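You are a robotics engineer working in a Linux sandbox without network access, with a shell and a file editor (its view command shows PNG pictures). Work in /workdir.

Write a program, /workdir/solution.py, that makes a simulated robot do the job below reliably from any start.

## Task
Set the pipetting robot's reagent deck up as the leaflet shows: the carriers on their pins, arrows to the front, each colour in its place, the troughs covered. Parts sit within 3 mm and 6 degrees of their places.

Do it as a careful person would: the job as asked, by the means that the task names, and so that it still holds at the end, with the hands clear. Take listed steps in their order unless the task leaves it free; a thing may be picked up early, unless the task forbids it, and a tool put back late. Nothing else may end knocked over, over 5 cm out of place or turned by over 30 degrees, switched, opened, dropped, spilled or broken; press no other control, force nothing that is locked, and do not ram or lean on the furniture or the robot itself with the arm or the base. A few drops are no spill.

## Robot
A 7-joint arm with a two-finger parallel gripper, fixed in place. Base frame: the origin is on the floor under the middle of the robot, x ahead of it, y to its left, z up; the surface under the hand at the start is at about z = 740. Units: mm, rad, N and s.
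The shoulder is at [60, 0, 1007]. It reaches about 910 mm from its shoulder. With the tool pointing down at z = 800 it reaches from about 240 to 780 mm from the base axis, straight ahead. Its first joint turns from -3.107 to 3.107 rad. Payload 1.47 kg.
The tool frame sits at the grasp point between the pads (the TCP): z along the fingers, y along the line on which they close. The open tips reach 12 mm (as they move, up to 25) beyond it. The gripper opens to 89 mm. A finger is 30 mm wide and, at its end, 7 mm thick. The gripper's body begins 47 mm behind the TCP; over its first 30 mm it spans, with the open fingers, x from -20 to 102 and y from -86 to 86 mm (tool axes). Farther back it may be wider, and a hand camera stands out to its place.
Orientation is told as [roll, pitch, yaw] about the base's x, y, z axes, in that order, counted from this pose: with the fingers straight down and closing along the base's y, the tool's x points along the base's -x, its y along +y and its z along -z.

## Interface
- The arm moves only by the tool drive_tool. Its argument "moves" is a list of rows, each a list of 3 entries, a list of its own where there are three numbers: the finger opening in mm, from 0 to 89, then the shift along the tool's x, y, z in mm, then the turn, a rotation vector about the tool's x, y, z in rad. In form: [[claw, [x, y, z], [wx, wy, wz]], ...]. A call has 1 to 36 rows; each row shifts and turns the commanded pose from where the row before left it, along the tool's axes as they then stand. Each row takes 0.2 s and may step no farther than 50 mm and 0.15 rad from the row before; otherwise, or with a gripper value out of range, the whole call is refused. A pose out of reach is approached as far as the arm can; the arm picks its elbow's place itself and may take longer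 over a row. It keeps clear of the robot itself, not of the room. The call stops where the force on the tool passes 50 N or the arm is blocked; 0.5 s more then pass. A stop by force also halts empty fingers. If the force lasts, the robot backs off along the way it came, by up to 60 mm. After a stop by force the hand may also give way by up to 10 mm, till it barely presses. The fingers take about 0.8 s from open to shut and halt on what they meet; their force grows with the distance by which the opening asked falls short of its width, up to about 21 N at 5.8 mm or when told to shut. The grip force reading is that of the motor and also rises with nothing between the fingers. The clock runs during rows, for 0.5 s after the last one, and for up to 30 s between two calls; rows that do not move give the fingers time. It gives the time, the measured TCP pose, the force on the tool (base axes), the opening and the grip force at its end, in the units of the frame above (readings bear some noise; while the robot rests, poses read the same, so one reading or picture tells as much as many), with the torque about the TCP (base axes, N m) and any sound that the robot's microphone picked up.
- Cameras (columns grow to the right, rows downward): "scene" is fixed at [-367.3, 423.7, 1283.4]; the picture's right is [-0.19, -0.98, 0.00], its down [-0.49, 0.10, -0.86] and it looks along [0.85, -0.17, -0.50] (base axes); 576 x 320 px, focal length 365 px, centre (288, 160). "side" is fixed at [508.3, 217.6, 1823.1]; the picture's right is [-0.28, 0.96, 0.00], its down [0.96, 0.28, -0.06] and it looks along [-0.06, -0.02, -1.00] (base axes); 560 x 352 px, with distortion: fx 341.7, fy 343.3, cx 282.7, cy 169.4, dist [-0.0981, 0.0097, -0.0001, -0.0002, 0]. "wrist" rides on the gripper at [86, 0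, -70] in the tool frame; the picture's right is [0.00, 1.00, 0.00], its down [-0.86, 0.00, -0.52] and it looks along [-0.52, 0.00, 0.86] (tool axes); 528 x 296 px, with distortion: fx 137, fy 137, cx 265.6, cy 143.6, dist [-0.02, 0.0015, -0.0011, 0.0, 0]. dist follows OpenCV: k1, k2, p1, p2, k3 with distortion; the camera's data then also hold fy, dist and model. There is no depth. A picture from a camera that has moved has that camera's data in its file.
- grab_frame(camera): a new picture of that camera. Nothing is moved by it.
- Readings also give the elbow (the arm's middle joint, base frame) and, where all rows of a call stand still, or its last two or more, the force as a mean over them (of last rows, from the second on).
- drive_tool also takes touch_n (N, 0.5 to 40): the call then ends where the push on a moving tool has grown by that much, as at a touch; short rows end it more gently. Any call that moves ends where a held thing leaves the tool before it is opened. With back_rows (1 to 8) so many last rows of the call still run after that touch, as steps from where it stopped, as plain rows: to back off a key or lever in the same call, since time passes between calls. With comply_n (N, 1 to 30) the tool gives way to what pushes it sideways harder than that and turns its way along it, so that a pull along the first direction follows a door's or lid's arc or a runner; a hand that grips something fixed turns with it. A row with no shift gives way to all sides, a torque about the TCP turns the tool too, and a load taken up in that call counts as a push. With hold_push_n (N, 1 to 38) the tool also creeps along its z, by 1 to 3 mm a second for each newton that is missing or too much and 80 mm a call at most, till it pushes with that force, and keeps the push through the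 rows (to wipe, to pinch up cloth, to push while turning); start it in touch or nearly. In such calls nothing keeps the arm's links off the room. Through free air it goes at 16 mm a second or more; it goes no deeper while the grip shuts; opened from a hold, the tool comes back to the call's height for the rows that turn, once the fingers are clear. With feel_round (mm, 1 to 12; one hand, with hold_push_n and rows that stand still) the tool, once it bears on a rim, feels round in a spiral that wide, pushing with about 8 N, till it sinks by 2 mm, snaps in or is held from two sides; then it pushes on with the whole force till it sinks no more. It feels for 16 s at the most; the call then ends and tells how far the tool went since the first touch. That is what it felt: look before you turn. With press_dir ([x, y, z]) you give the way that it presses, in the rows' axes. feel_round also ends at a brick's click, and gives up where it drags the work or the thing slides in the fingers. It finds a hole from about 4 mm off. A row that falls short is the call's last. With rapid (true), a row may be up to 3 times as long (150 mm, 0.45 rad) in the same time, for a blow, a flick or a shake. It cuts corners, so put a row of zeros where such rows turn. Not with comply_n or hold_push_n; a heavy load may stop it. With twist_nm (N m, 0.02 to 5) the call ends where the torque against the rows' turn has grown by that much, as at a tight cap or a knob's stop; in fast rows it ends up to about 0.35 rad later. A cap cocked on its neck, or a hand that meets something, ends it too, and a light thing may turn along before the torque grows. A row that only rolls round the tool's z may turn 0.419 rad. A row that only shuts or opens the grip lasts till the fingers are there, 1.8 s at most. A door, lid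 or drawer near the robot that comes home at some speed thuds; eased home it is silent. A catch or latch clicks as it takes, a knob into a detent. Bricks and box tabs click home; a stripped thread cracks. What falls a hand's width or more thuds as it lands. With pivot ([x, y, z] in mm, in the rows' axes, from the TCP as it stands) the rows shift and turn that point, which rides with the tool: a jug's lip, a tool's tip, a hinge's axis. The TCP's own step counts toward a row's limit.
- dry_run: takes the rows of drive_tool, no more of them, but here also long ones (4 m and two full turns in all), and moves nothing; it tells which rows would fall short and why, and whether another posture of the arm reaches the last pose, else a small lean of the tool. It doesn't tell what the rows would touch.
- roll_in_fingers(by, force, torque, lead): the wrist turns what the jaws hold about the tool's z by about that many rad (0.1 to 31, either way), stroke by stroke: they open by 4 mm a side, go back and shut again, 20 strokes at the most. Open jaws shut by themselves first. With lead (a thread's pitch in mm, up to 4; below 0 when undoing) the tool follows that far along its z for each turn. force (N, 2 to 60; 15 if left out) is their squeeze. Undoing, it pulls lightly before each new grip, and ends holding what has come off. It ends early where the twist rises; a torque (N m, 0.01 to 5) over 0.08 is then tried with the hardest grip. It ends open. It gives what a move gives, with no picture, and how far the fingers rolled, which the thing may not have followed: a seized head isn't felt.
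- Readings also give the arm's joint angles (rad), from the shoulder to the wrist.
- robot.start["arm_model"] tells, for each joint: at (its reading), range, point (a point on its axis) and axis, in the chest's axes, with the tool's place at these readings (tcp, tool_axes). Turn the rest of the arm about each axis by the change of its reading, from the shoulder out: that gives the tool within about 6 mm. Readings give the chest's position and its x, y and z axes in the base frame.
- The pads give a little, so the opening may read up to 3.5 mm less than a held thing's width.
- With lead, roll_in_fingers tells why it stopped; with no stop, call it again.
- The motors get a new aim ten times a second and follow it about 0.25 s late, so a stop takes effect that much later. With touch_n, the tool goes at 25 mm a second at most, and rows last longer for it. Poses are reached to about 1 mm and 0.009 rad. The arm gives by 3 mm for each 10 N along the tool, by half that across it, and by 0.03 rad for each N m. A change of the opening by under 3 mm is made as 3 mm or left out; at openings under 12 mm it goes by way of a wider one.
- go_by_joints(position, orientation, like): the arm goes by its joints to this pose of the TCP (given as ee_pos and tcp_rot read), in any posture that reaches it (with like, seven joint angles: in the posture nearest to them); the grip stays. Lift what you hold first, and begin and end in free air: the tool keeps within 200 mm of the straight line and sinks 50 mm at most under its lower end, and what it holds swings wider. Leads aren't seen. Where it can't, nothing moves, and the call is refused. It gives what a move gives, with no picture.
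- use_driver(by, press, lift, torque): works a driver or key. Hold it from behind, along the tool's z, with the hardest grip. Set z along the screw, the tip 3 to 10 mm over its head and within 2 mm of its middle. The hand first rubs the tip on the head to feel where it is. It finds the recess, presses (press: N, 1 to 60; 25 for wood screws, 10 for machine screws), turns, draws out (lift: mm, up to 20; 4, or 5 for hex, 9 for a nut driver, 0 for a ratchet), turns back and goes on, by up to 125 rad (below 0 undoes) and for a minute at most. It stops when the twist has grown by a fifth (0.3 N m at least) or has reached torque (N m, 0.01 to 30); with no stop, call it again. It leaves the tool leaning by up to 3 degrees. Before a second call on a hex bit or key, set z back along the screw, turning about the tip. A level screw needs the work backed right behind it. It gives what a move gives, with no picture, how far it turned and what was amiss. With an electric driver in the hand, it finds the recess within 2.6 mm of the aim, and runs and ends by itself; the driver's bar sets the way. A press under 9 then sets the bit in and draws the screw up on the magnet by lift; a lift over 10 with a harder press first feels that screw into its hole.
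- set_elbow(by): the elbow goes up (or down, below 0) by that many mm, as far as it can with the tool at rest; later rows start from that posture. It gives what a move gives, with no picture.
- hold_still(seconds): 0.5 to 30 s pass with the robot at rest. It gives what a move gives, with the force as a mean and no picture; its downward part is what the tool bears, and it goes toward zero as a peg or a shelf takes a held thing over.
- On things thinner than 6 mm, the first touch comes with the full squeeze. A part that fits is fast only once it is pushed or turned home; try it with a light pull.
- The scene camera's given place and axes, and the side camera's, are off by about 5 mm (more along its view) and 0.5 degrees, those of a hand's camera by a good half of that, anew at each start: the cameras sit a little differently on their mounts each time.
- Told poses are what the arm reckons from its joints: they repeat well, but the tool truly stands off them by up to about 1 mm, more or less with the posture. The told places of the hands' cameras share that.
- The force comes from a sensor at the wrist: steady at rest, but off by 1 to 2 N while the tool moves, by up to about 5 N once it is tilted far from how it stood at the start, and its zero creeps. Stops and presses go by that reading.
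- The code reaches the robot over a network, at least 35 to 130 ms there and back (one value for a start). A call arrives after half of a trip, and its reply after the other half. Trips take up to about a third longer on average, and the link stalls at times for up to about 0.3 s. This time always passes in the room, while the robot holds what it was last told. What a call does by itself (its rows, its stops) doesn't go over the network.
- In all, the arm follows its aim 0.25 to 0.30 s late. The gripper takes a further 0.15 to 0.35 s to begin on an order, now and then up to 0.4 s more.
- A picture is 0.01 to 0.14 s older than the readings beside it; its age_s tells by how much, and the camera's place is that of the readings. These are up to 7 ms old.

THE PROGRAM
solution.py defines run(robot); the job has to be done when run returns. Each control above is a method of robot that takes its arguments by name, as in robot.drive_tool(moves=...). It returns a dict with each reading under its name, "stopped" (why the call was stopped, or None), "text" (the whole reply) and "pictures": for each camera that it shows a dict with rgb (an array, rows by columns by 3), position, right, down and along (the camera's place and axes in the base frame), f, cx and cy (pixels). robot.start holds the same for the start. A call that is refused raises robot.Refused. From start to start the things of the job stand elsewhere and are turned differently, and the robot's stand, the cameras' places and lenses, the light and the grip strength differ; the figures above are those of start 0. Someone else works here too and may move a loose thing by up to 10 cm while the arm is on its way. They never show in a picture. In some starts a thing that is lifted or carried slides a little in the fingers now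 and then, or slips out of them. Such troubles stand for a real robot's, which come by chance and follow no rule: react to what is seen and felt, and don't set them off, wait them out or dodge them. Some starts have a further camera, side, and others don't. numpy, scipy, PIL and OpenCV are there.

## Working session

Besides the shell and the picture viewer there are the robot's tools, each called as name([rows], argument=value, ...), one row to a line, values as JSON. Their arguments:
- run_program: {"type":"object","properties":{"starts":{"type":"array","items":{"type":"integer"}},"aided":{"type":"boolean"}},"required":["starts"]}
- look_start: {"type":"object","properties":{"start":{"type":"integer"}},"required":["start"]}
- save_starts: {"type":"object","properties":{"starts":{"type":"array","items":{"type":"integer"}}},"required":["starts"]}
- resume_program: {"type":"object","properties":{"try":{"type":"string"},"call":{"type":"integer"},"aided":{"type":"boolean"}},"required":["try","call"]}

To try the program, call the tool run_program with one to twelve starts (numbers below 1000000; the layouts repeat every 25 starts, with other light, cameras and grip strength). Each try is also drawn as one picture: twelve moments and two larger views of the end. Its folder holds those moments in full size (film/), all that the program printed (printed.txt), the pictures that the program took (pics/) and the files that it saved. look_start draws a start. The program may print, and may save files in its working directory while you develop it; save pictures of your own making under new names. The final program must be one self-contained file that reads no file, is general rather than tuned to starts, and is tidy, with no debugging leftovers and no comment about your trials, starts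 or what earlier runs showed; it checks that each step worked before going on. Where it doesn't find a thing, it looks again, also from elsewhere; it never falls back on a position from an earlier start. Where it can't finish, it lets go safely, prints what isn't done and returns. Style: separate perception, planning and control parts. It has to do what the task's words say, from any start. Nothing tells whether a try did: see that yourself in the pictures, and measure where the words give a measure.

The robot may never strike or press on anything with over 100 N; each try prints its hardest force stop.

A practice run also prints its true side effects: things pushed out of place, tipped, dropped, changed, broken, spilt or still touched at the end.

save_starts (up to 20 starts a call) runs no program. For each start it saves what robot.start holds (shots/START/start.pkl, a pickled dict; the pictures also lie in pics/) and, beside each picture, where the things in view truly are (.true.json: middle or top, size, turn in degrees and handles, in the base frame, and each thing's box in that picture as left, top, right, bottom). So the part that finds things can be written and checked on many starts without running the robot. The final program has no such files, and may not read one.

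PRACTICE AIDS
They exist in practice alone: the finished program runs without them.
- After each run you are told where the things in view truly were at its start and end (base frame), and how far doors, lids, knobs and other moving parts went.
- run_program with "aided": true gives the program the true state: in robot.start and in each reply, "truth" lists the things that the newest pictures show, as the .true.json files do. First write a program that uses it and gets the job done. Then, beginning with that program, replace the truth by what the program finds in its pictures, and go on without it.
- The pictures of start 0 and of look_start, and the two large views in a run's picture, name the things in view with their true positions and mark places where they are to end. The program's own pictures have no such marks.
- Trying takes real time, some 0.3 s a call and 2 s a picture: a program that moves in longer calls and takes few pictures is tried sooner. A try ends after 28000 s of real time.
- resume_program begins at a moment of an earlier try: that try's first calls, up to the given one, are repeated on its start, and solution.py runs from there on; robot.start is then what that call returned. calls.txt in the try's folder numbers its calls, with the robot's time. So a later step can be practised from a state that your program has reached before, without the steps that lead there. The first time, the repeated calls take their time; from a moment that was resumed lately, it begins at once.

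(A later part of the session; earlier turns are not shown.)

```bash
cd /workdir && cat src/e_perception.py
```

```text
# ====================================================================== perception

# Red less green and blue less green as shares of the sum, how far they spread, and the range
# of the brightness's logarithm, all with the deck plate as white.
COLOURS = {
    "black": (0, 0.01, 0.04, -3, -0.75), "ink": (0, -0.01, 0.06, -3, -0.15),
    "grey": (0, 0.005, 0.035, -1.3, -0.1), "plate": (0, 0, 0.06, -0.3, 0.35),
    "white": (0.015, -0.02, 0.035, -0.5, 2), "board": (-0.06, 0.08, 0.055, -1, -0.1),
    "teal": (-0.2, 0.01, 0.08, -1.6, 0.1), "orange": (0.26, -0.135, 0.075, -0.9, 1),
    "brown": (0.15, -0.085, 0.065, -2, -0.45), "red": (0.35, -0.015, 0.09, -1.5, 1),
    "yellow": (0.08, -0.26, 0.11, -1.3, 1), "green": (-0.24, -0.16, 0.11, -1.6, 1),
    "blue": (-0.1, 0.22, 0.08, -1.5, 1), "purple": (0.08, 0.2, 0.08, -1.4, 1)}


class View:
    """A picture of the hand camera, freed of distortion, with the maps drawn from it."""

    def __init__(self, picture, tool, opening):
        self.f, self.centre = picture["f"], np.array([picture["cx"], picture["cy"]]) - 0.5
        square = np.array([[self.f, 0, self.centre[0]], [0, self.f, self.centre[1]], [0, 0, 1]])
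        lens = square.copy()
        lens[1, 1] = picture.get("fy", self.f)
        self.size = np.array(picture["rgb"].shape[1::-1])
        grid = cv2.initUndistortRectifyMap(lens, np.array(picture.get("dist", [0.0] * 5)), None, square,
                                           tuple(self.size), cv2.CV_32FC1)
        self.rgb = cv2.remap(picture["rgb"].astype(np.float32), *grid, cv2.INTER_CUBIC,
                             borderMode=cv2.BORDER_REPLICATE)
        axes = Rotation.from_matrix(np.transpose([picture["right"], picture["down"], picture["along"]]))
        self.told = pose(picture["position"], axes.as_matrix())
        self.tool, self.hand = tool, [solid.moved(tool) for solid in finger_solids(opening) + HAND_SOLIDS[:1]]
        self.correct(np.eye(4), np.full(3, np.percentile(self.rgb, 85)))

    def correct(self, mount, white):
        """Take on the camera's true place on its mount and its white balance."""
        self.frame, self.white, self.maps = self.told @ mount, white, {}
        self.eye, self.inward = self.frame[:3, 3], inverse(self.frame)
        return self

    def pixels(self, points):
        """Project points given in the camera's frame; tell which fall into the picture."""
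        depth = points[..., 2:]
        uv = self.f * points[..., :2] / np.maximum(depth, 1) + self.centre
        return uv, (depth[..., 0] > 10) & ((uv > 3) & (uv < self.size - 4)).all(-1)

    def sees(self, points, solids=()):
        """Which points are in the picture and hidden neither by the hand nor by the solids."""
        seen = self.pixels(carry(self.inward, points))[1]
        for group, margin in ((self.hand, 0.5), (solids, -0.4)):
            for solid in group:
                seen[seen] = solid.crossing(self.eye, points[seen], margin) >= 1
        return seen

    @cached_property
    def is_open(self):
        """The pixels that the hand does not cover."""
        mask = np.ones(self.size[::-1], np.uint8)
        for solid in self.hand:
            uv = self.pixels(carry(inverse(self.told), solid.surface(100)))[0]
            cv2.fillConvexPoly(mask, cv2.convexHull(uv.round().astype(np.int32)), 0)
        return cv2.erode(mask, np.ones((5, 5))) > 0

    def rays(self, uv):
        return at_height((uv - self.centre) / self.f, 1) @ self.frame[:3, :3].T

    def evidence(self, colour, blur):
        """How well each pixel fits a colour; for None, its edge strength along the doubled angle."""
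        if (colour, blur) not in self.maps:
            if blur:
                spread = cv2.GaussianBlur(self.evidence(colour, 0), (0, 0), blur)
                if colour is None:
                    spread *= (0.4 + blur) / np.maximum(1, (0.4 + blur) * norm(spread))[..., None]
                self.maps[colour, blur] = spread
            else:
                self.maps[colour, blur] = self._colour_map(*COLOURS[colour]) if colour else self._edge_map()
        return self.maps[colour, blur]

    def _colour_map(self, red, blue, spread, darkest, brightest):
        r, g, b = cv2.split(np.maximum(cv2.GaussianBlur(self.rgb, (0, 0), 0.7), 0) / self.white)
        total = r + g + b + 0.15
        off = (((r - g) / total - red) ** 2 + ((b - g) / total - blue) ** 2) / spread ** 2
        light = np.log(total / 3)
        off += ((light - np.clip(light, darkest, brightest)) / 0.15) ** 2
        return (1 / (1 + off ** 2)).astype(np.float32)

    def _edge_map(self):
        smooth = cv2.GaussianBlur(self.rgb, (0, 0), 0.9)
        across, down = (cv2.Sobel(smooth, -1, *order) / 4 for order in ((1, 0), (0, 1)))
        xx, yy, xy = ((a * b).sum(-1) for a, b in ((across, across), (down, down), (across, down)))
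        scale = cv2.dilate(xx + yy, np.ones((3, 3))) + self.faint(smooth.mean(-1)) ** 2
        return (np.dstack([xx - yy, 2 * xy]) / scale[..., None]).astype(np.float32)

    def faint(self, brightness):
        """The contrast at which an edge counts by half."""
        return 0.06 * brightness + 0.03 * self.white.mean()

    def sample(self, uv):
        uv = uv.astype(np.float32)
        return cv2.remap(self.rgb, uv[..., 0], uv[..., 1], cv2.INTER_LINEAR, borderMode=cv2.BORDER_REPLICATE)


def facing(points, normals, eyes):
    """The cosine between each face's normal and the way to each eye."""
    squares = (eyes ** 2).sum(-1)[..., None] - 2 * eyes @ points.T + (points ** 2).sum(1)
    return (eyes @ normals.T - (points * normals).sum(1)) / np.sqrt(squares + 1)


def showing(edges, eyes):
    """Which edges show from each eye: marks and creases on faces toward it, smooth edges in outline."""
    first, second = (facing(edges[:, 0], edges[:, i], eyes) for i in (2, 3))
    bend = (edges[:, 2] * edges[:, 3]).sum(1)
    return np.where((bend > 0.7) & (bend < 0.999), first * second < 0,
                    np.maximum(first, second) > np.where(bend > 0.7, 0.4, 0.15))


def trace(shape, T, view, reach, solids):
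    """Look across a shape's edges for the picture's edges, up to reach pixels away.

    Gives the edge points and their gradients (pixels a mm) in the camera's frame,
    how far off the picture's edge lies from each, and how distinct that is (0 to 1).
    """
    edges = shape.edges[showing(shape.edges, carry(inverse(T), view.eye))]
    edges = edges[view.sees(carry(T, edges[:, 0]), [s.moved(T) for s in shape.solids] + solids)]
    points, along = carry(view.inward @ T, edges[:, 0]), edges[:, 1] @ (view.inward @ T)[:3, :3].T
    if not len(points):
        return points, points, np.zeros(0), np.zeros(0)
    plane = np.cross(points, along)
    plane /= norm(plane[:, :2])[:, None] + 1e-9
    normal, steps = plane[:, None, :2], np.arange(-reach - 1, reach + 1.01, 0.25)
    line = view.pixels(points)[0][:, None] + steps[:, None] * normal
    profile = np.mean([view.sample(line + k * normal[..., ::-1] * [1, -1]) for k in (-1, 0, 1)], axis=0)
    rise, steps = norm(profile[:, 6:] - profile[:, :-6]), steps[4:-4]
    before, here, after = rise[:, :-2], rise[:, 1:-1], rise[:, 2:]
    peaks = here * ((here >= before) & (here > after))
    best = np.arange(len(points)), np.argmax(peaks * np.exp(-0.6 * (steps / reach) ** 2), 1)
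    bend = np.minimum(before - 2 * here + after, -1e-6)
    offset = steps[best[1]] + np.clip(0.125 * ((before - after) / bend)[best], -0.25, 0.25)
    faint = view.faint(profile.mean((1, 2)))
    return points, plane * view.f / points[:, 2:], offset, peaks[best] ** 2 / (peaks[best] ** 2 + faint ** 2)


def fit(shape, start, views, slack, solids=(), reaches=(4, 3, 2, 1.5), axes=np.eye(3), mount=None):
    """Move a shape's pose until its edges lie on those of the pictures.

    slack tells how far the pose is expected to be off, along and about the given axes.
    Given a mount, the camera's place on it is fitted too, and comes back with the pose.
    """
    slack = np.r_[slack, np.repeat([3, 0.006], 3) * (mount is not None)] + 1e-6
    T, middle, change = start, carry(start, shape.middle), np.zeros(12)
    for reach in reaches:
        rows, offsets, weights = [], [], []
        for view in views:
            points, slope, offset, weight = trace(shape, T, view, reach, list(solids))
            lever, outward = (carry(view.frame, points) - middle) @ axes, slope @ view.inward[:3, :3] @ axes
            rows.append(np.hstack([outward, np.cross(lever, outward), -slope, -np.cross(points, slope)]))
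            offsets.append(offset)
            weights.append(weight)
        rows, offsets, weights = np.vstack(rows), np.concatenate(offsets), np.concatenate(weights)
        step = np.zeros(12)
        for scale in reach * np.array([1, 0.5, 0.3, 0.3]):
            pull = rows.T * (weights / (1 + ((offsets - rows @ step) / scale) ** 2))
            step = np.linalg.solve(pull @ rows + np.diag(slack ** -2), pull @ offsets - change / slack ** 2)
        change += step
        T = pose(middle + axes @ change[:3], axes @ change[3:6]) @ shifted(start, -middle)
        if mount is not None:
            for view in views:
                view.correct(mount @ pose(change[6:9], change[9:]), view.white)
    return T if mount is None else (T, mount @ pose(change[6:9], change[9:]))


def matches(shape, guesses, views, blur, thin=1, solids=None):
    """How well each of many poses fits the pictures: in colour and in edges, both 0 to 1,
    and how many edges it shows.  Lengthwise and crosswise edges must both be there.
    """
    edges = shape.edges[np.random.default_rng(0).permutation(len(shape.edges))[::thin]]
    lengthwise = abs(edges[:, 1, shape.size.argmax()]) > 0.99
    layers = [(1, None, edges[lengthwise]), (2, None, edges[~lengthwise])]
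    layers += [(0, colour, rows[::thin * (1 + len(rows) // 150)]) for colour, rows in shape.skin.items()]
    sums, counts, shown = np.zeros((3, 3, len(guesses)))
    for view in views:
        frames = view.inward @ guesses
        eyes = -np.einsum("nji,nj->ni", frames[:, :3, :3], frames[:, :3, 3])
        weight = np.minimum(1, 200 / norm(eyes - shape.middle)) ** 3
        for group, colour, rows in layers:
            guess, row = np.nonzero(facing(rows[:, 0], rows[:, 1], eyes) > 0.25 if colour else showing(rows, eyes))
            points = carry(frames, rows[:, 0])[guess, row]
            uv, seen = view.pixels(points)
            column, line = np.rint(uv * seen[:, None]).astype(int).T
            seen &= view.is_open[line, column] if solids is None else view.sees(carry(view.frame, points), solids)
            value = view.evidence(colour, blur)[line, column]
            if not colour:
                along = np.einsum("nij,nj->ni", frames[guess, :3, :3], rows[row, 1])
                x, y = unit(along[:, :2] - points[:, :2] * (along[:, 2:] / points[:, 2:])).T
                value = value[:, 0] * (y * y - x * x) - value[:, 1] * 2 * x * y
            sums[group] += weight * np.bincount(guess, value * seen, len(guesses))
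            number = np.bincount(guess, seen, len(guesses))
            counts[group] += weight * number
            shown[group] = np.maximum(shown[group], number)
    means = sums / (counts + 3 / thin)
    edge = 2 / (1 / np.maximum(means[1:] + 0.1, 0.01)).sum(0) - 0.1
    return means[0], edge, shown[1:].sum(0)


def rate(shape, guesses, views, blur, thin=1, solids=None):
    """One figure to rank poses by: of two equal fits, the one that explains more edges wins."""
    colour, edge, shown = matches(shape, guesses, views, blur, thin, solids)
    return colour * (edge + 0.05) * np.sqrt(shown)


def settle(shape, guesses, ground):
    """Lower or lift poses until the shape rests on the ground."""
    corners = carry(guesses, shape.corners)
    guesses[:, 2, 3] += (ground(corners) - corners[..., 2]).max(1)
    return guesses


def propose(shape, colour, stances, views, ground, region, count, rng):
    """Poses that lay a level edge of the shape along an edge, near its colour, in a picture."""
    rays, weights = [], []
    for view in views:
        edge = view.evidence(None, 1)
        strength = norm(edge)
        is_ridge = (strength > 0.4) & (strength > 0.85 * cv2.dilate(strength, np.ones((3, 3))))
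        weight = (is_ridge & view.is_open) * view.evidence(colour, 2)
        line, column = np.nonzero(weight > 0.05)
        angle = np.arctan2(edge[line, column, 1], edge[line, column, 0]) / 2
        uv = np.stack([column, line], 1)
        ray, beside = view.rays(uv), view.rays(uv + np.stack([-np.sin(angle), np.cos(angle)], 1))
        way = (TABLE + 25 - view.eye[2]) / np.minimum(ray[:, 2], -1e-3)
        keep = region(view.eye + way[:, None] * ray)
        rays.append(np.stack(np.broadcast_arrays(view.eye, ray, np.cross(ray, beside)), 1)[keep])
        weights.append((weight[line, column] / np.maximum(way, 200))[keep])
    rays, weights = np.vstack(rays), np.concatenate(weights).astype(float)
    if not len(rays):
        return np.zeros((0, 4, 4))
    guesses = []
    for stance in stances:
        lying = shape.moved(stance)
        level = lying.edges[(abs(lying.edges[:, 1, 2]) < 0.01) & (lying.edges[:, 2:, 2].max(1) > 0.4)]
        share = count // 2 if stance is stances[0] else count // (2 * len(stances) - 2)
        eye, ray, plane = rays[rng.choice(len(rays), share, p=weights / weights.sum())].transpose(1, 0, 2)
        point, along = level[rng.integers(len(level), size=share), :2].transpose(1, 0, 2)
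        yaw = np.arctan2(plane[:, 0], -plane[:, 1]) - np.arctan2(along[:, 1], along[:, 0])
        turns = matrices(np.outer(yaw + np.pi * rng.integers(2, size=share), Z))
        origin = eye + ray * (TABLE + 25 - eye[:, 2:]) / ray[:, 2:]
        for _ in range(2):
            height = ground(origin) + point[:, 2] - lying.hull[:, 2].min()
            origin = eye + ray * ((height - eye[:, 2]) / ray[:, 2])[:, None] - np.einsum("nij,nj->ni", turns, point)
        guesses.append(poses(origin, turns) @ stance)
    guesses = np.vstack(guesses)
    return settle(shape, guesses[region(carry(guesses, shape.middle))], ground)


def leaders(spots, scores, count):
    """Pick the best, but with a handicap for each better one that lies near."""
    best = np.argsort(-scores)[:600]
    rivals = np.tril(norm(spots[best, None] - spots[best]) < 30, -1).sum(1)
    return best[np.argsort(-scores[best] / (1 + rivals / count) ** 2)[:count]]


def search(shape, colour, stances, views, ground, region, count, rng):
    """The few poses within a region that match the pictures best, by breeding good guesses."""
    guesses = propose(shape, colour, stances, views, ground, region, count, rng)
    if not len(guesses):
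        return []
    lever, stretch = shape.size.max() / 2, np.clip(shape.size / 60, 0.7, 3)
    scores = rate(shape, guesses, views, 2.5, 3)
    for keep, scatter, blur, thin in ((80, 6, 2.5, 3), (40, 4, 2.5, 3), (24, 3, 1.5, 2), (12, 2, 1, 2), (8, 1.2, 1, 1)):
        guesses = guesses[leaders(carry(guesses, shape.middle), scores, keep)]
        brood = np.repeat(guesses, 24, 0)
        noise = rng.normal(size=(len(brood), 6)) * scatter * (np.arange(len(brood)) % 24 > 0)[:, None]
        noise[:, 3:5] *= 2 * (len(stances) > 1) * (rng.random((len(brood), 1)) < 0.3)
        middles = carry(brood, shape.middle) + np.einsum("nij,nj->ni", brood[:, :3, :3], noise[:, :3] * stretch)
        brood = poses(middles, matrices(noise[:, 3:] / lever) @ brood[:, :3, :3]) @ pose(-shape.middle)
        brood = settle(shape, brood, ground)
        scores = rate(shape, brood, views, blur, thin).reshape(-1, 24)
        guesses, scores = brood[scores.argmax(1) + 24 * np.arange(len(scores))], scores.max(1)
    return list(guesses[np.argsort(-scores)])


class Relief:
    """A map of heights over the bench in 1 mm cells, laid along the deck's axes."""

    CORNER, CELLS = np.array([-750, -450]), np.array([1500, 1000])

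    def __init__(self, deck, heights=None):
        self.deck = deck
        self.heights = np.full(self.CELLS, deck[2, 3], np.float32) if heights is None else heights

    def cells(self, points):
        spots = (points[..., :2] - self.deck[:2, 3]) @ self.deck[:2, :2] - self.CORNER
        return np.clip(np.rint(spots).astype(int), 0, self.CELLS - 1)

    def __call__(self, points):
        cells = self.cells(points)
        return self.heights[cells[..., 0], cells[..., 1]]

    def plus(self, solids):
        heights = self.heights.copy()
        for solid in solids:
            cells = self.cells(Solid(solid.frame, solid.half).surface(1e4))
            (x0, y0), (x1, y1) = cells.min(0), cells.max(0) + 1
            floor = carry(self.deck, at_height(np.mgrid[x0:x1, y0:y1].reshape(2, -1).T + self.CORNER, 0))
            top = floor[:, 2] + 500 * (1 - solid.crossing(floor + 500 * Z, floor))
            heights[x0:x1, y0:y1] = np.maximum(heights[x0:x1, y0:y1], top.reshape(x1 - x0, -1))
        return Relief(self.deck, heights)

    def widened(self, by):
        """The map with everything on it grown sideways, or shrunk if by is below zero."""
        disc = cv2.getStructuringElement(cv2.MORPH_ELLIPSE, (2 * abs(by) + 1,) * 2)
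        return Relief(self.deck, (cv2.dilate if by > 0 else cv2.erode)(self.heights, disc))


def level(part, T):
    """The nearest pose in which the part lies flat, and the angle that it is off that."""
    ups = [stance[2, :3] for stance in [UPRIGHT, UPSIDE_DOWN] + ON_SIDE + ON_END]
    if part.symmetry == 0:
        ups[2:] = [unit(T[2, :3] * [1, 1, 0])]
    up = T[:3, :3] @ max(ups, key=lambda up: up @ T[2, :3])
    middle, angle = carry(T, part.shape.middle), np.arccos(min(1, up[2]))
    return pose(middle, unit(np.cross(up, Z)) * angle) @ shifted(T, -middle), angle


def refine(part, T, views, solids, reaches=(4, 3, 2, 1.5)):
    """Fit a part's pose; one that comes out nearly level is taken to be level."""
    T = fit(part.shape, T, views, [5, 5, 5, 0.15, 0.15, 0.15 * bool(part.symmetry)], solids, reaches, T[:3, :3])
    flat, angle = level(part, T)
    if angle * part.shape.size.max() < 3.5:
        T = fit(part.shape, flat, views, [5, 5, 5, 0, 0, 0.1 * (part.symmetry > 0 or abs(flat[2, 2]) < 0.5)], solids, (1.5, 1.5))
    return T


class Bench:
    """What is known of the bench: the deck, the leaflet, the parts and the camera's errors."""

    def __init__(self):
        self.parts, self.rng = leaflet_steps(), np.random.default_rng(0)
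        self.board, self.plate, self.sheet = deck_shape(True), deck_shape(False), leaflet_shape()
        self.deck = self.leaflet = self.white = self.floor = self.wide_floors = None
        self.mount = np.eye(4)

    def view(self, picture, tool, opening):
        view = View(picture, tool, opening)
        return view if self.white is None else view.correct(self.mount, self.white)

    def loose_solids(self, without=None):
        solids = [] if self.leaflet is None else [solid.moved(self.leaflet) for solid in self.sheet.solids]
        return solids + [solid for part in self.parts if part is not without and part.pose is not None
                         for solid in part.solids]

    def solids(self, without=None):
        return [solid.moved(self.deck) for solid in self.board.solids] + self.loose_solids(without)

    def floor_within(self, margin):
        """The highest point of the bench and the deck within the margin of each spot."""
        if margin not in self.wide_floors:
            self.wide_floors[margin] = self.floor.widened(margin)
        return self.wide_floors[margin]

    def _lay_deck(self, deck):
        self.deck, self.wide_floors = deck, {}
        self.floor = Relief(deck).plus([solid.moved(deck) for solid in self.board.solids])

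    def goal(self, part):
        return (self.deck if part.bearer is None else part.bearer.pose) @ pose(part.seat)

    def miss(self, part):
        """How far a part is from its place, in mm and in rad."""
        off = inverse(self.goal(part)) @ part.pose
        turns = np.arctan2(off[1, 0], off[0, 0]) * part.symmetry
        return norm(off[:3, 3]), max(tilt(off), abs(wrap(turns)) / max(1, part.symmetry))

    def _find_standing(self, shape, colour, views, table, region):
        """The pose of a large thing that stands upright on the bench, or None."""
        found = search(shape, colour, [UPRIGHT], views, lambda p: np.full(p.shape[:-1], table), region, 4000, self.rng)
        if not found:
            return None
        found = np.array([fit(shape, T, views, [20, 20, 0, 0, 0, 0.1], reaches=(6, 4, 3, 2)) for T in found[:4]])
        colour, edge, shown = matches(shape, found, views, 1)
        best = np.argmax(colour * edge)
        note('standing', colour, edge, shown)
        return found[best] if colour[best] > 0.35 and edge[best] > 0.3 and shown[best] > 40 else None

    def find_deck(self, views):
        deck = self._find_standing(self.board, "plate", views, TABLE, lambda p: norm(p[..., :2]) < 900)
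        if deck is not None:
            self._lay_deck(deck)
        return deck is not None

    def find_leaflet(self, views):
        behind = lambda points: carry(inverse(self.deck), points)[..., 1] > 120
        self.leaflet = self._find_standing(self.sheet, "white", views, self.deck[2, 3], behind)
        return self.leaflet is not None

    def calibrate(self, views):
        """Fit the camera's mount and white balance to views of the deck plate from several sides."""
        deck, self.mount = fit(self.plate, self.deck, views, [10, 10, 1, 0.005, 0.005, 0.03],
                               reaches=(8, 6, 4, 3, 2, 1.5, 1.5), mount=np.eye(4))
        self._lay_deck(pose(deck[:3, 3], Z * np.arctan2(deck[1, 0], deck[0, 0])))
        skin = self.plate.skin["plate"]
        points = carry(self.deck, skin[skin[:, 1, 2] > 0.9, 0])
        samples = [view.sample(view.pixels(carry(view.inward, points))[0][None])[0, view.sees(points)] for view in views]
        self.white = np.median(np.vstack(samples), axis=0)
        for view in views:
            view.correct(self.mount, self.white)
        return self.shows(self.plate, self.deck, views, [])

    @staticmethod
    def shows(shape, T, views, solids):
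        """Whether the pictures bear out that the shape has this pose."""
        colour, edge, shown = matches(shape, T[None], views, 0.7, 1, [s.moved(T) for s in shape.solids] + solids)
        note('shows', colour, edge, shown)
        return colour[0] > 0.4 and edge[0] > 0.25 and shown[0] > 12

    def find(self, part, views, near=None, radius=0.0, effort=1):
        """Search for a part near a point, or all over the bench, and note its pose if it is found."""
        def region(points):
            x, y, _ = np.moveaxis(carry(inverse(self.deck), points), -1, 0)
            inside = (abs(x) < 580) & (y > -230) & (y < 400)
            return inside if near is None else inside & (norm((points - near)[..., :2]) < radius)

        solids, ground = self.solids(part), self.floor.plus(self.loose_solids(part)).widened(-2)
        found = search(part.shape, part.colour, part.stances, views, ground, region, 3000 * effort, self.rng)[:3]
        found += [] if part.pose is None else [part.pose]
        best = self._best(part, found, views, solids)
        if best is not None and part.symmetry == 1:
            best = self._best(part, [best, best @ spin(Z * np.pi)], views, solids)
        note('find', part, best, views)
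        if best is None or not self.shows(part.shape, best, views, solids):
            return False
        part.pose = best
        return True

    @staticmethod
    def _best(part, guesses, views, solids):
        fitted = [refine(part, T, views, solids) for T in guesses]
        return max(fitted, default=None, key=lambda T: rate(
            part.shape, T[None], views, 0.7, 1, [s.moved(T) for s in part.shape.solids] + solids)[0])

    def update(self, part, views):
        """Refit a part where it was last seen; tell whether the newest picture still shows it there."""
        solids = self.solids(part)
        T = refine(part, part.pose, views, solids, (3, 2, 1.5))
        note('update', part, T, views)
        if not self.shows(part.shape, T, views[-1:], solids):
            return False
        part.pose = T
        return True

    def in_hand(self, part, expected, view):
        """The pose of a held part, which can only have slid or turned along the pads; None if unseen."""
        shape, tool = part.shape, view.tool
        slides = np.array(list(itertools.product(range(-12, 13, 3), range(-4, 21, 4), np.arange(-8, 9) * 0.06)))
        pad = tool @ pose((0, 0, 12))
        guesses = pad @ poses(slides[:, [0, 0, 1]] * [1, 0, 1], matrices(np.outer(slides[:, 2], Y))) @ inverse(pad) @ expected
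        guesses = guesses[np.argsort(-rate(shape, guesses, [view], 2, 2, []))[:4]]
        fitted = [fit(shape, expected, [view], [1, 0.1, 1, 0.002, 0.015, 0.002], (), (3, 2, 1.5), tool[:3, :3])]
        fitted += [fit(shape, T, [view], [4, 0.1, 4, 0.002, 0.1, 0.002], (), (4, 3, 2, 1.5), tool[:3, :3])
                   for T in [expected, *guesses]]
        scores = np.array([rate(shape, T[None], [view], 0.7, 1, [s.moved(T) for s in shape.solids])[0] for T in fitted])
        T = fitted[0 if scores[0] > 0.88 * scores.max() else scores.argmax()]
        note('in hand', part, T, [view], expected, scores)
        return T if self.shows(shape, T, [view], []) else None

    def seat_as_seen(self, part, view, held):
        """A part's place as it shows in a picture from just above it."""
        shape, T = (self.plate, self.deck) if part.bearer is None else (part.bearer.shape, part.bearer.pose)
        solids = [s.moved(held) for s in part.shape.solids] + self.loose_solids(part.bearer)
        return fit(shape, T, [view], [0.6, 0.6, 0, 0, 0, 0.5 / shape.size.max()], solids, (2, 1.5, 1.5)) @ pose(part.seat)
```

```bash
cd /workdir && cat src/f_planning.py && cat p1.py && cat ds.py note.py
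```

```text
# ======================================================================== planning

MARGINS = (1, 3, 6, 12, 24)                                # steps of clearance round the hand
TIGHTNESS = np.array([np.inf, 1.6, 0.5, 0.15, 0.03, 0])    # the cost of keeping so many of them
PLAY = 10.0                # how much wider than a part the fingers open
APPROACH = 60.0            # the straight way in to a grip, and out of it
TRAVEL = 85.0              # the least height above the bench for travelling
MOST_LEAN = 1.1


@cache
def hand_points(opening):
    fingers = [solid.surface(6 if solid.radius < 30 else 12) for solid in finger_solids(opening)]
    body = [Solid(s.frame, s.half + 4, s.is_round).surface(14 if s.radius < 100 else 28)
            for s in HAND_SOLIDS + CAMERA_SOLIDS]
    return np.vstack(fingers + body)


def gripping_points(width, opening):
    """The hand's surface with the fingers open, and the fingertips as they stand when shut."""
    shut = hand_points(width)
    return np.vstack([hand_points(opening), shut[shut[:, 2] > tip_reach(width) - 1]])


class Room:
    """The free space over the bench.  Away from the board and the parts, things that are
    no business of this job may stand; the hand is kept above the height of those.
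    """

    def __init__(self, bench, without=None):
        table = bench.deck[2, 3]
        bare = Relief(bench.deck)
        self.things = bare.plus(bench.loose_solids(without))
        known = bench.floor.plus([s for part in bench.parts if part.pose is not None for s in part.solids])
        away = cv2.distanceTransform((known.heights < table + 1).astype(np.uint8), cv2.DIST_L2, 5)
        strange = table + np.select([away > 130, away > 72], [150, 105], 0).astype(np.float32)
        if bench.leaflet is None:
            strange[:, 150 - Relief.CORNER[1]:] = table + 280
        self.layers = []
        for margin in MARGINS:
            things = self.things.widened(margin).heights
            layer = np.maximum(bench.floor_within(margin).heights + 1.5, things + 0.7 * margin * (things > table))
            self.layers.append(np.maximum(layer, strange) if margin > 1 else layer)
        self.layers = np.dstack(self.layers)

    def clearance(self, tools, points):
        """How many of the margins the points keep, for each of a stack of tool poses."""
        spots = carry(tools, points)
        cells = self.things.cells(spots)
        return (spots[..., 2:] > self.layers[cells[..., 0], cells[..., 1]]).all(1).sum(1)


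@dataclass
class Grips:
    """Ways to hold a part: tool poses in the part's frame, the widths held and how poor each is."""
    tools: np.ndarray
    widths: np.ndarray
    costs: np.ndarray


def grips_on(hold, side):
    """Grips that close on a solid along the x axis of a side: all round it, at several depths."""
    half = abs(hold.half @ side[:3, :3])
    across = [0] if hold.is_round else between(-half[1], half[1], 1.5)
    face = np.array(list(itertools.product([0], across, between(-half[2], half[2], 1.5))))
    for pitch in np.arange(24) * np.pi / 12 if half[0] < 32 else ():
        frame = spin(X * pitch) @ tool_pose((0, 0, 0), np.pi / 2)
        x, _, z = carry(inverse(frame), face).T
        for shift in (0, -6, 6, -13, 13, -30, 30, -50, 50, -70, 70):
            under = z[abs(x - shift) < 13]
            for tip in under.min() + np.array([6, 8.5, 11, 14, 17, 21, 26, 32]) if len(under) else ():
                area = ((under < tip) & (under > tip - 35)).sum() * (20 if hold.is_round else 2.25)
                if area > 70 and tip < under.max() + 14 and abs(shift) <= x.max() + 1:
                    tool = hold.frame @ side @ frame @ pose((shift, 0, tip - tip_reach(2 * half[0])))
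                    yield tool, 2 * half[0], 120 / area + 0.004 * abs(shift)


@cache
def all_grips(part):
    sides = [spin(Z * turn) for turn in np.arange(4 // (part.symmetry or 4)) * np.pi / 2]
    sides += ON_SIDE[::part.symmetry] if part.symmetry else []
    found = [grip for hold in part.shape.holds for side in sides for grip in grips_on(hold, side)]
    return Grips(*map(np.array, zip(*found)))


def fits_hand(part, tool, width):
    """Whether the part, so held, touches nothing but the pads."""
    points = carry(inverse(tool), part.shape.hull)
    knuckles = Solid.between((-15, 15), (-45, 45), (-60, tip_reach(width) - 46))
    return (min(solid.gap(points).min() for solid in finger_solids(width + 3) + [knuckles]) > 1.2
            and min(solid.gap(points).min() for solid in HAND_SOLIDS + CAMERA_SOLIDS) > 5)


def twins(part):
    """The turns about a part's z axis that leave it looking the same."""
    count = part.symmetry or 24
    return poses((0, 0, 0), matrices(np.outer(np.arange(count) * 2 * np.pi / count, Z)))


def lean_of(tools):
    return np.arccos(np.clip(-tools[..., 2, 2], -1, 1))


@dataclass
class Transfer:
    """One move of a part: how it is gripped and where it is put."""
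    width: float
    target: np.ndarray          # the part's pose when it is put down
    is_seat: bool               # whether that is its place, or only a spot to grip it anew
    grip: np.ndarray = None     # the tool in the part's frame, once the fingers are shut
    pick: np.ndarray = None     # the tool's pose for the grip
    opening: float = None


class Planner:
    def __init__(self, kinematics, bench, camera):
        self.kinematics, self.bench, self.camera = kinematics, bench, camera

    def bearing(self, point):
        return np.arctan2(*(point - self.kinematics.shoulder)[1::-1])

    def strain(self, tools):
        """The cost of the arm's posture at each tool pose; inf out of reach."""
        joints, reached = self.kinematics.solve(tools)
        cost = np.maximum(0, 1 - joints[:, 3]) + 0.01 * joints[:, 6] ** 2 + 0.5 * (abs(joints[:, 6]) > 2.65)
        return np.where(reached, cost, np.inf)

    def viewpoint(self, room, points, reach, turn, lean, taken=()):
        """A free pose from which the camera sees the points: about this far off, turned from the
        arm's bearing and leant as wished, and from another side than the views already taken.
        """
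        target = points.mean(0)
        wishes = np.array(list(itertools.product((1, 1.25, 1.6), np.arange(-8, 8) * np.pi / 8,
                                                 lean + np.array([0, -0.25, 0.25, -0.5, 0.5]))))
        tools = np.array([tool_pose(target, self.bearing(target) + turn + more, leant) for _, more, leant in wishes])
        sights = tools[:, :3, :3] @ self.camera[:3, :3] @ unit(np.array([0, -0.33, 1]))
        eyes = target - reach * wishes[:, :1] * sights
        tools[:, :3, 3] = eyes - tools[:, :3, :3] @ self.camera[:3, 3]
        tools[:, 2, 3] = np.maximum(tools[:, 2, 3], self.bench.deck[2, 3] + TRAVEL + 15)
        lines = points + np.linspace(0.05, 0.9, 18)[:, None, None, None] * (eyes[:, None] - points)
        cost = 2 * (room.things(lines) > lines[..., 2]).any(0).mean(1)
        cost += 1.5 * (wishes[:, 0] - 1) + 0.3 * abs(wishes[:, 1]) + 0.8 * abs(wishes[:, 2] - lean)
        for view in taken:
            cost += 2.5 * np.maximum(0, 0.6 - norm(sights - unit(target - view.eye)))
        cost += self.strain(tools) + np.where(room.clearance(tools, hand_points(FULL_OPENING)) < 5, np.inf, 0)
        return tools[cost.argmin()] if np.isfinite(cost.min()) else None

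    def route(self, room, start, goal, points):
        """A path for the tool: straight up, across in an arc of the joints, and straight down."""
        best, most = None, 1
        for height, detour in itertools.product((0, 25, 55, 95, 150, 220), ((), (0,), (1,), (0, 1))):
            least = self.bench.deck[2, 3] + TRAVEL + height
            ends = [shifted(T, Z * max(0, least - carry(T, points)[:, 2].min())) for T in (start, goal)]
            vias = [shifted(T, -self.bench.deck[:3, 1] * max(0, (inverse(self.bench.deck) @ T)[1, 3] + 20)) for T in ends]
            stops = np.array([ends[0]] + [vias[i] for i in detour] + [ends[1]])
            joints, reached = self.kinematics.solve(stops)
            if not reached[1:].all():
                continue
            path = [stops[0]]
            for (a, b), (first, last) in zip(itertools.pairwise(joints), itertools.pairwise(stops)):
                shares = between(0, 1, 1 / max(1, distance(first, last) / 30, abs(b - a).max() / 0.11))
                arc = self.kinematics.forward(a + shares[:, None] * (b - a))[0]
                arc[:, 2, 3] = first[2, 3] + shares * (last[2, 3] - first[2, 3])
                path += [*arc, last]
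            clearance = room.clearance(np.array(path), points).min()
            if clearance > most:
                best, most = path + [goal], clearance
            if most == len(MARGINS):
                break
        return best

    def _handling(self, room, part, T, grips, wanted, twist=0.0):
        """For each wanted grip the cost of using it on the part at pose T, and the best tool pose.

        With a twist the hand comes in turned about the vertical, and the fingers swing the part in line.
        """
        tools = T @ twins(part) @ grips.tools[:, None]
        tools[..., :3, :3] = spin(Z * twist)[:3, :3] @ tools[..., :3, :3]
        costs = np.full(tools.shape[:2], np.inf)
        for width in np.unique(grips.widths[wanted]):
            points = gripping_points(width, opening_for(width, twist))
            tips = np.array(list(itertools.product((-15, 15), (-width / 2 - 5, width / 2 + 5), [tip_reach(width)])))
            family, twin = np.nonzero((wanted & (grips.widths == width))[:, None] & (lean_of(tools) < MOST_LEAN))
            keep = room.clearance(tools[family, twin], tips) > 0
            family, twin = family[keep], twin[keep]
            keep = np.isin(family, [i for i in set(family) if fits_hand(part, grips.tools[i], width)])
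            family, twin = family[keep], twin[keep]
            if len(family):
                chosen = tools[family, twin]
                clearance = np.min([room.clearance(chosen @ pose((0, 0, -back)), points)
                                    for back in (0, APPROACH / 2, APPROACH)], axis=0)
                if twist:
                    swung = chosen @ np.linalg.inv(grips.tools[family]) @ pose((0, 0, 0))
                    swung[:, 2, 3] += 3
                    clearance = np.minimum(clearance, room.clearance(swung, part.shape.corners) * 5)
                lever = norm((carry(chosen, (0, 0, 12)) - carry(T, part.shape.middle))[:, :2])
                costs[family, twin] = (TIGHTNESS[clearance] + self.strain(chosen)
                                       + 0.7 * lean_of(chosen) ** 2 + (lever / 70) ** 2)
        return costs.min(1), tools[np.arange(len(tools)), costs.argmin(1)]

    def _parkings(self, room, part, stance):
        """For each of several headings, the best free and level spot for the part in a stance."""
        deck, floor = self.bench.deck, self.bench.floor
        is_free = (room.things.heights < deck[2, 3] + 1) & (floor.heights > deck[2, 3] + 1)
        is_free &= floor.widened(1).heights == floor.widened(-1).heights
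        space = Relief(deck, cv2.distanceTransform(is_free.astype(np.uint8), cv2.DIST_L2, 5))
        spots = carry(deck, at_height(np.mgrid[-390:400:15, -120:100:15].reshape(2, -1).T, 0))
        comfort = abs(norm((spots - self.kinematics.shoulder)[:, :2]) - 470)
        for heading in np.arange(12 // (part.symmetry or 12)) * np.pi / 6:
            turn = (deck @ spin(Z * heading) @ stance)[:3, :3]
            places = poses(spots - turn @ part.shape.middle, np.tile(turn, (len(spots), 1, 1)))
            free = space(carry(places, part.shape.corners)).min(1)
            best = np.argmax(np.minimum(free, 55) - 0.1 * comfort - 100 * (free < 10))
            if free[best] >= 10:
                yield settle(part.shape, places[[best]], floor)[0]

    def _destination(self, room, part, grips, taking, may_seat):
        """The best grip and where to go with it, given each grip's cost of taking the part.

        A spot on the way is judged together with the best next move from there.
        """
        every = all_grips(part)
        goal, usable = self.bench.goal(part), np.isfinite(taking)
        cost, tools = self._handling(room, part, goal, grips, usable & may_seat)
        cost = taking + 2 * cost
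        options = [(cost.min(), cost.argmin(), tools, True)]
        if 2 * (cost - taking)[usable].min(initial=np.inf) > 0 and cost.min() - taking.min() > 2.5:
            seating = every.costs + 2 * self._handling(room, part, goal, every, np.isfinite(every.costs))[0]
            righting = every.costs + 1.5 + 2 * lean_of(every.tools) ** 2
            for stance in [UPRIGHT] + ON_END[::part.symmetry or 2] + ON_SIDE[::part.symmetry or 2]:
                onward = seating if stance is UPRIGHT else np.minimum(seating, righting)
                for spot in self._parkings(room, part, stance):
                    cost, tools = self._handling(room, part, spot, grips, usable)
                    if np.isfinite(cost.min()):
                        wanted = np.isfinite(onward) & (lean_of(every.tools) < MOST_LEAN)
                        later = (onward + self._handling(room, part, spot, every, wanted)[0]).min()
                        cost = taking + cost + min(later, 20)
                        options.append((cost.min(), cost.argmin(), tools, False))
                if len(options) > 1 and min(option[0] for option in options[1:]) < 20:
                    break
        cost, index, tools, is_seat = min(options, key=lambda option: option[0])
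        note('destination', part, [round(o[0], 2) for o in options], is_seat)
        if np.isfinite(cost):
            return index, Transfer(grips.widths[index], tools[index] @ inverse(grips.tools[index]), is_seat)
        return None, None

    def transfer(self, room, part, may_seat=True):
        """Plan the next move of a part that lies on the bench; None if there is no way."""
        grips = all_grips(part)
        everything = np.isfinite(grips.costs)
        tries = [(0.0, *self._handling(room, part, part.pose, grips, everything))]
        if part.symmetry and (tries[0][1] + grips.costs).min() > 3:
            tries += [(twist, *self._handling(room, part, part.pose, grips, everything, twist))
                      for twist in (-0.25, 0.25, -0.5, 0.5)]
        twist, taking, picks = min(tries, key=lambda t: (t[1] + grips.costs).min() + 3 * abs(t[0]))
        if not np.isfinite(taking.min()):
            return None
        index, plan = self._destination(room, part, grips, taking + grips.costs, may_seat)
        if plan is not None:
            plan.pick, plan.opening = picks[index], opening_for(plan.width, twist)
            plan.grip = grips.tools[index]
            note('transfer', part, plan, twist, taking[index], grips.costs[index])
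        return plan

    def put_down(self, room, part, plan, may_seat=True):
        """Plan anew where a held part goes, after it has shifted in the fingers; None if nowhere."""
        held = Grips(plan.grip[None], np.array([plan.width]), np.zeros(1))
        new = self._destination(room, part, held, held.costs, may_seat)[1]
        if new is not None:
            new.grip, new.opening = plan.grip, opening_for(plan.width)
        return new

    def can_hold(self, room, tool, width):
        points = gripping_points(width, opening_for(width))
        return room.clearance(tool[None], points)[0] > 0 and np.isfinite(self.strain(tool[None])[0])


def opening_for(width, twist=0.0):
    return min(FULL_OPENING, (width + 34 * abs(np.sin(twist))) / np.cos(twist) + PLAY)
"""plan the whole job from the true layout"""
from ds import *
import lib,time,sys,json
np.set_printoptions(precision=2,suppress=True,linewidth=170)
def layout(n):
    st=pickle.load(open(f'shots/{n}/start.pkl','rb'));th={}
    for f in glob.glob(f'shots/{n}/**/*.true.json',recursive=True):
        j=json.load(open(f));j=j['things'] if isinstance(j,dict) and 'things' in j else j
        for t in j: th[t['name'],tuple(t['centre'])]=t
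    return st,list(th.values())
if __name__=='__main__':
    st,th=layout(0);print(th[:2],st.keys())
import pickle,glob,numpy as np,cv2
def load(n):
    return pickle.load(open(glob.glob(f'runs/00[78]_start{n}/log.pkl')[0],'rb'))
ALL=[100,101,102,104,105,106,107,109,111,112,115,116,117,121,123]
def mosaic(ims,cols):
    h,w=ims[0].shape[:2]
    ims=list(ims)+[np.zeros_like(ims[0])]*(-len(ims)%cols)
    return np.vstack([np.hstack(ims[i:i+cols]) for i in range(0,len(ims),cols)])
from lib import *
def views_of(d): return [View(e['pic'],e['T'],e['w']) for e in d['log']]
def tr(d,name): return [t for t in d['truth'] if t['name']==name]
def truth_pose(t): return pose((*t['centre'][:2],t['foot_top_z'][0]),Z*np.radians(t['yaw']))
def deck_truth(d):
    T=truth_pose(tr(d,'deck plate')[0]);T[2,3]=740;return T
def overlay(view,items,s=2,gain=None):
    im=cv2.resize(np.clip(view.rgb[...,::-1]*(gain or 170/view.white.mean()),0,255).astype(np.uint8),None,fx=s,fy=s,interpolation=cv2.INTER_CUBIC)
    for shape,T in items:
        e=shape.edges[showing(shape.edges,carry(inverse(T),view.eye))];P=carry(T,e[:,0])
        P=P[view.sees(P,[x.moved(T) for x in shape.solids])]
        for u in view.pixels(carry(view.inward,P))[0]: cv2.circle(im,tuple(np.round(((u+.5)*s-.5)*8).astype(int)),6,(255,0,255),-1,cv2.LINE_AA,3)
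    return im
NAMES={'trough carrier':'trough carrier','vial carrier':'vial carrier','tip carrier':'tip carrier','trough':'reagent trough','lid':'trough lid','vial':'dye vial','cup':'used tip cup','rack':'pipette tip rack'}
def kind(name):
    if name.startswith('lid'): return 'trough lid'
    return NAMES.get(name) or NAMES[name.split()[-1]]
def error(part,T,truth):
    c=carry(T,part.shape.middle)
    t=min([t for t in truth if t['name']==kind(part.name)],key=lambda t:norm(c-t['centre']))
    per={0:1e-9,1:360,2:180}[part.symmetry]
    dy=(np.degrees(np.arctan2(T[1,0],T[0,0]))-t['yaw']+per/2)%per-per/2
    return c-t['centre'],dy,np.degrees(tilt(T))-t['tilt'],t
def judge(shape,T,V,solids=()):
    so=[s.moved(T) for s in shape.solids]+list(solids)
    c,e,n=matches(shape,T[None],V,.7,1,so);return np.r_[c,e,c*(e+.05)*np.sqrt(n)]
def note(*a): pass
```

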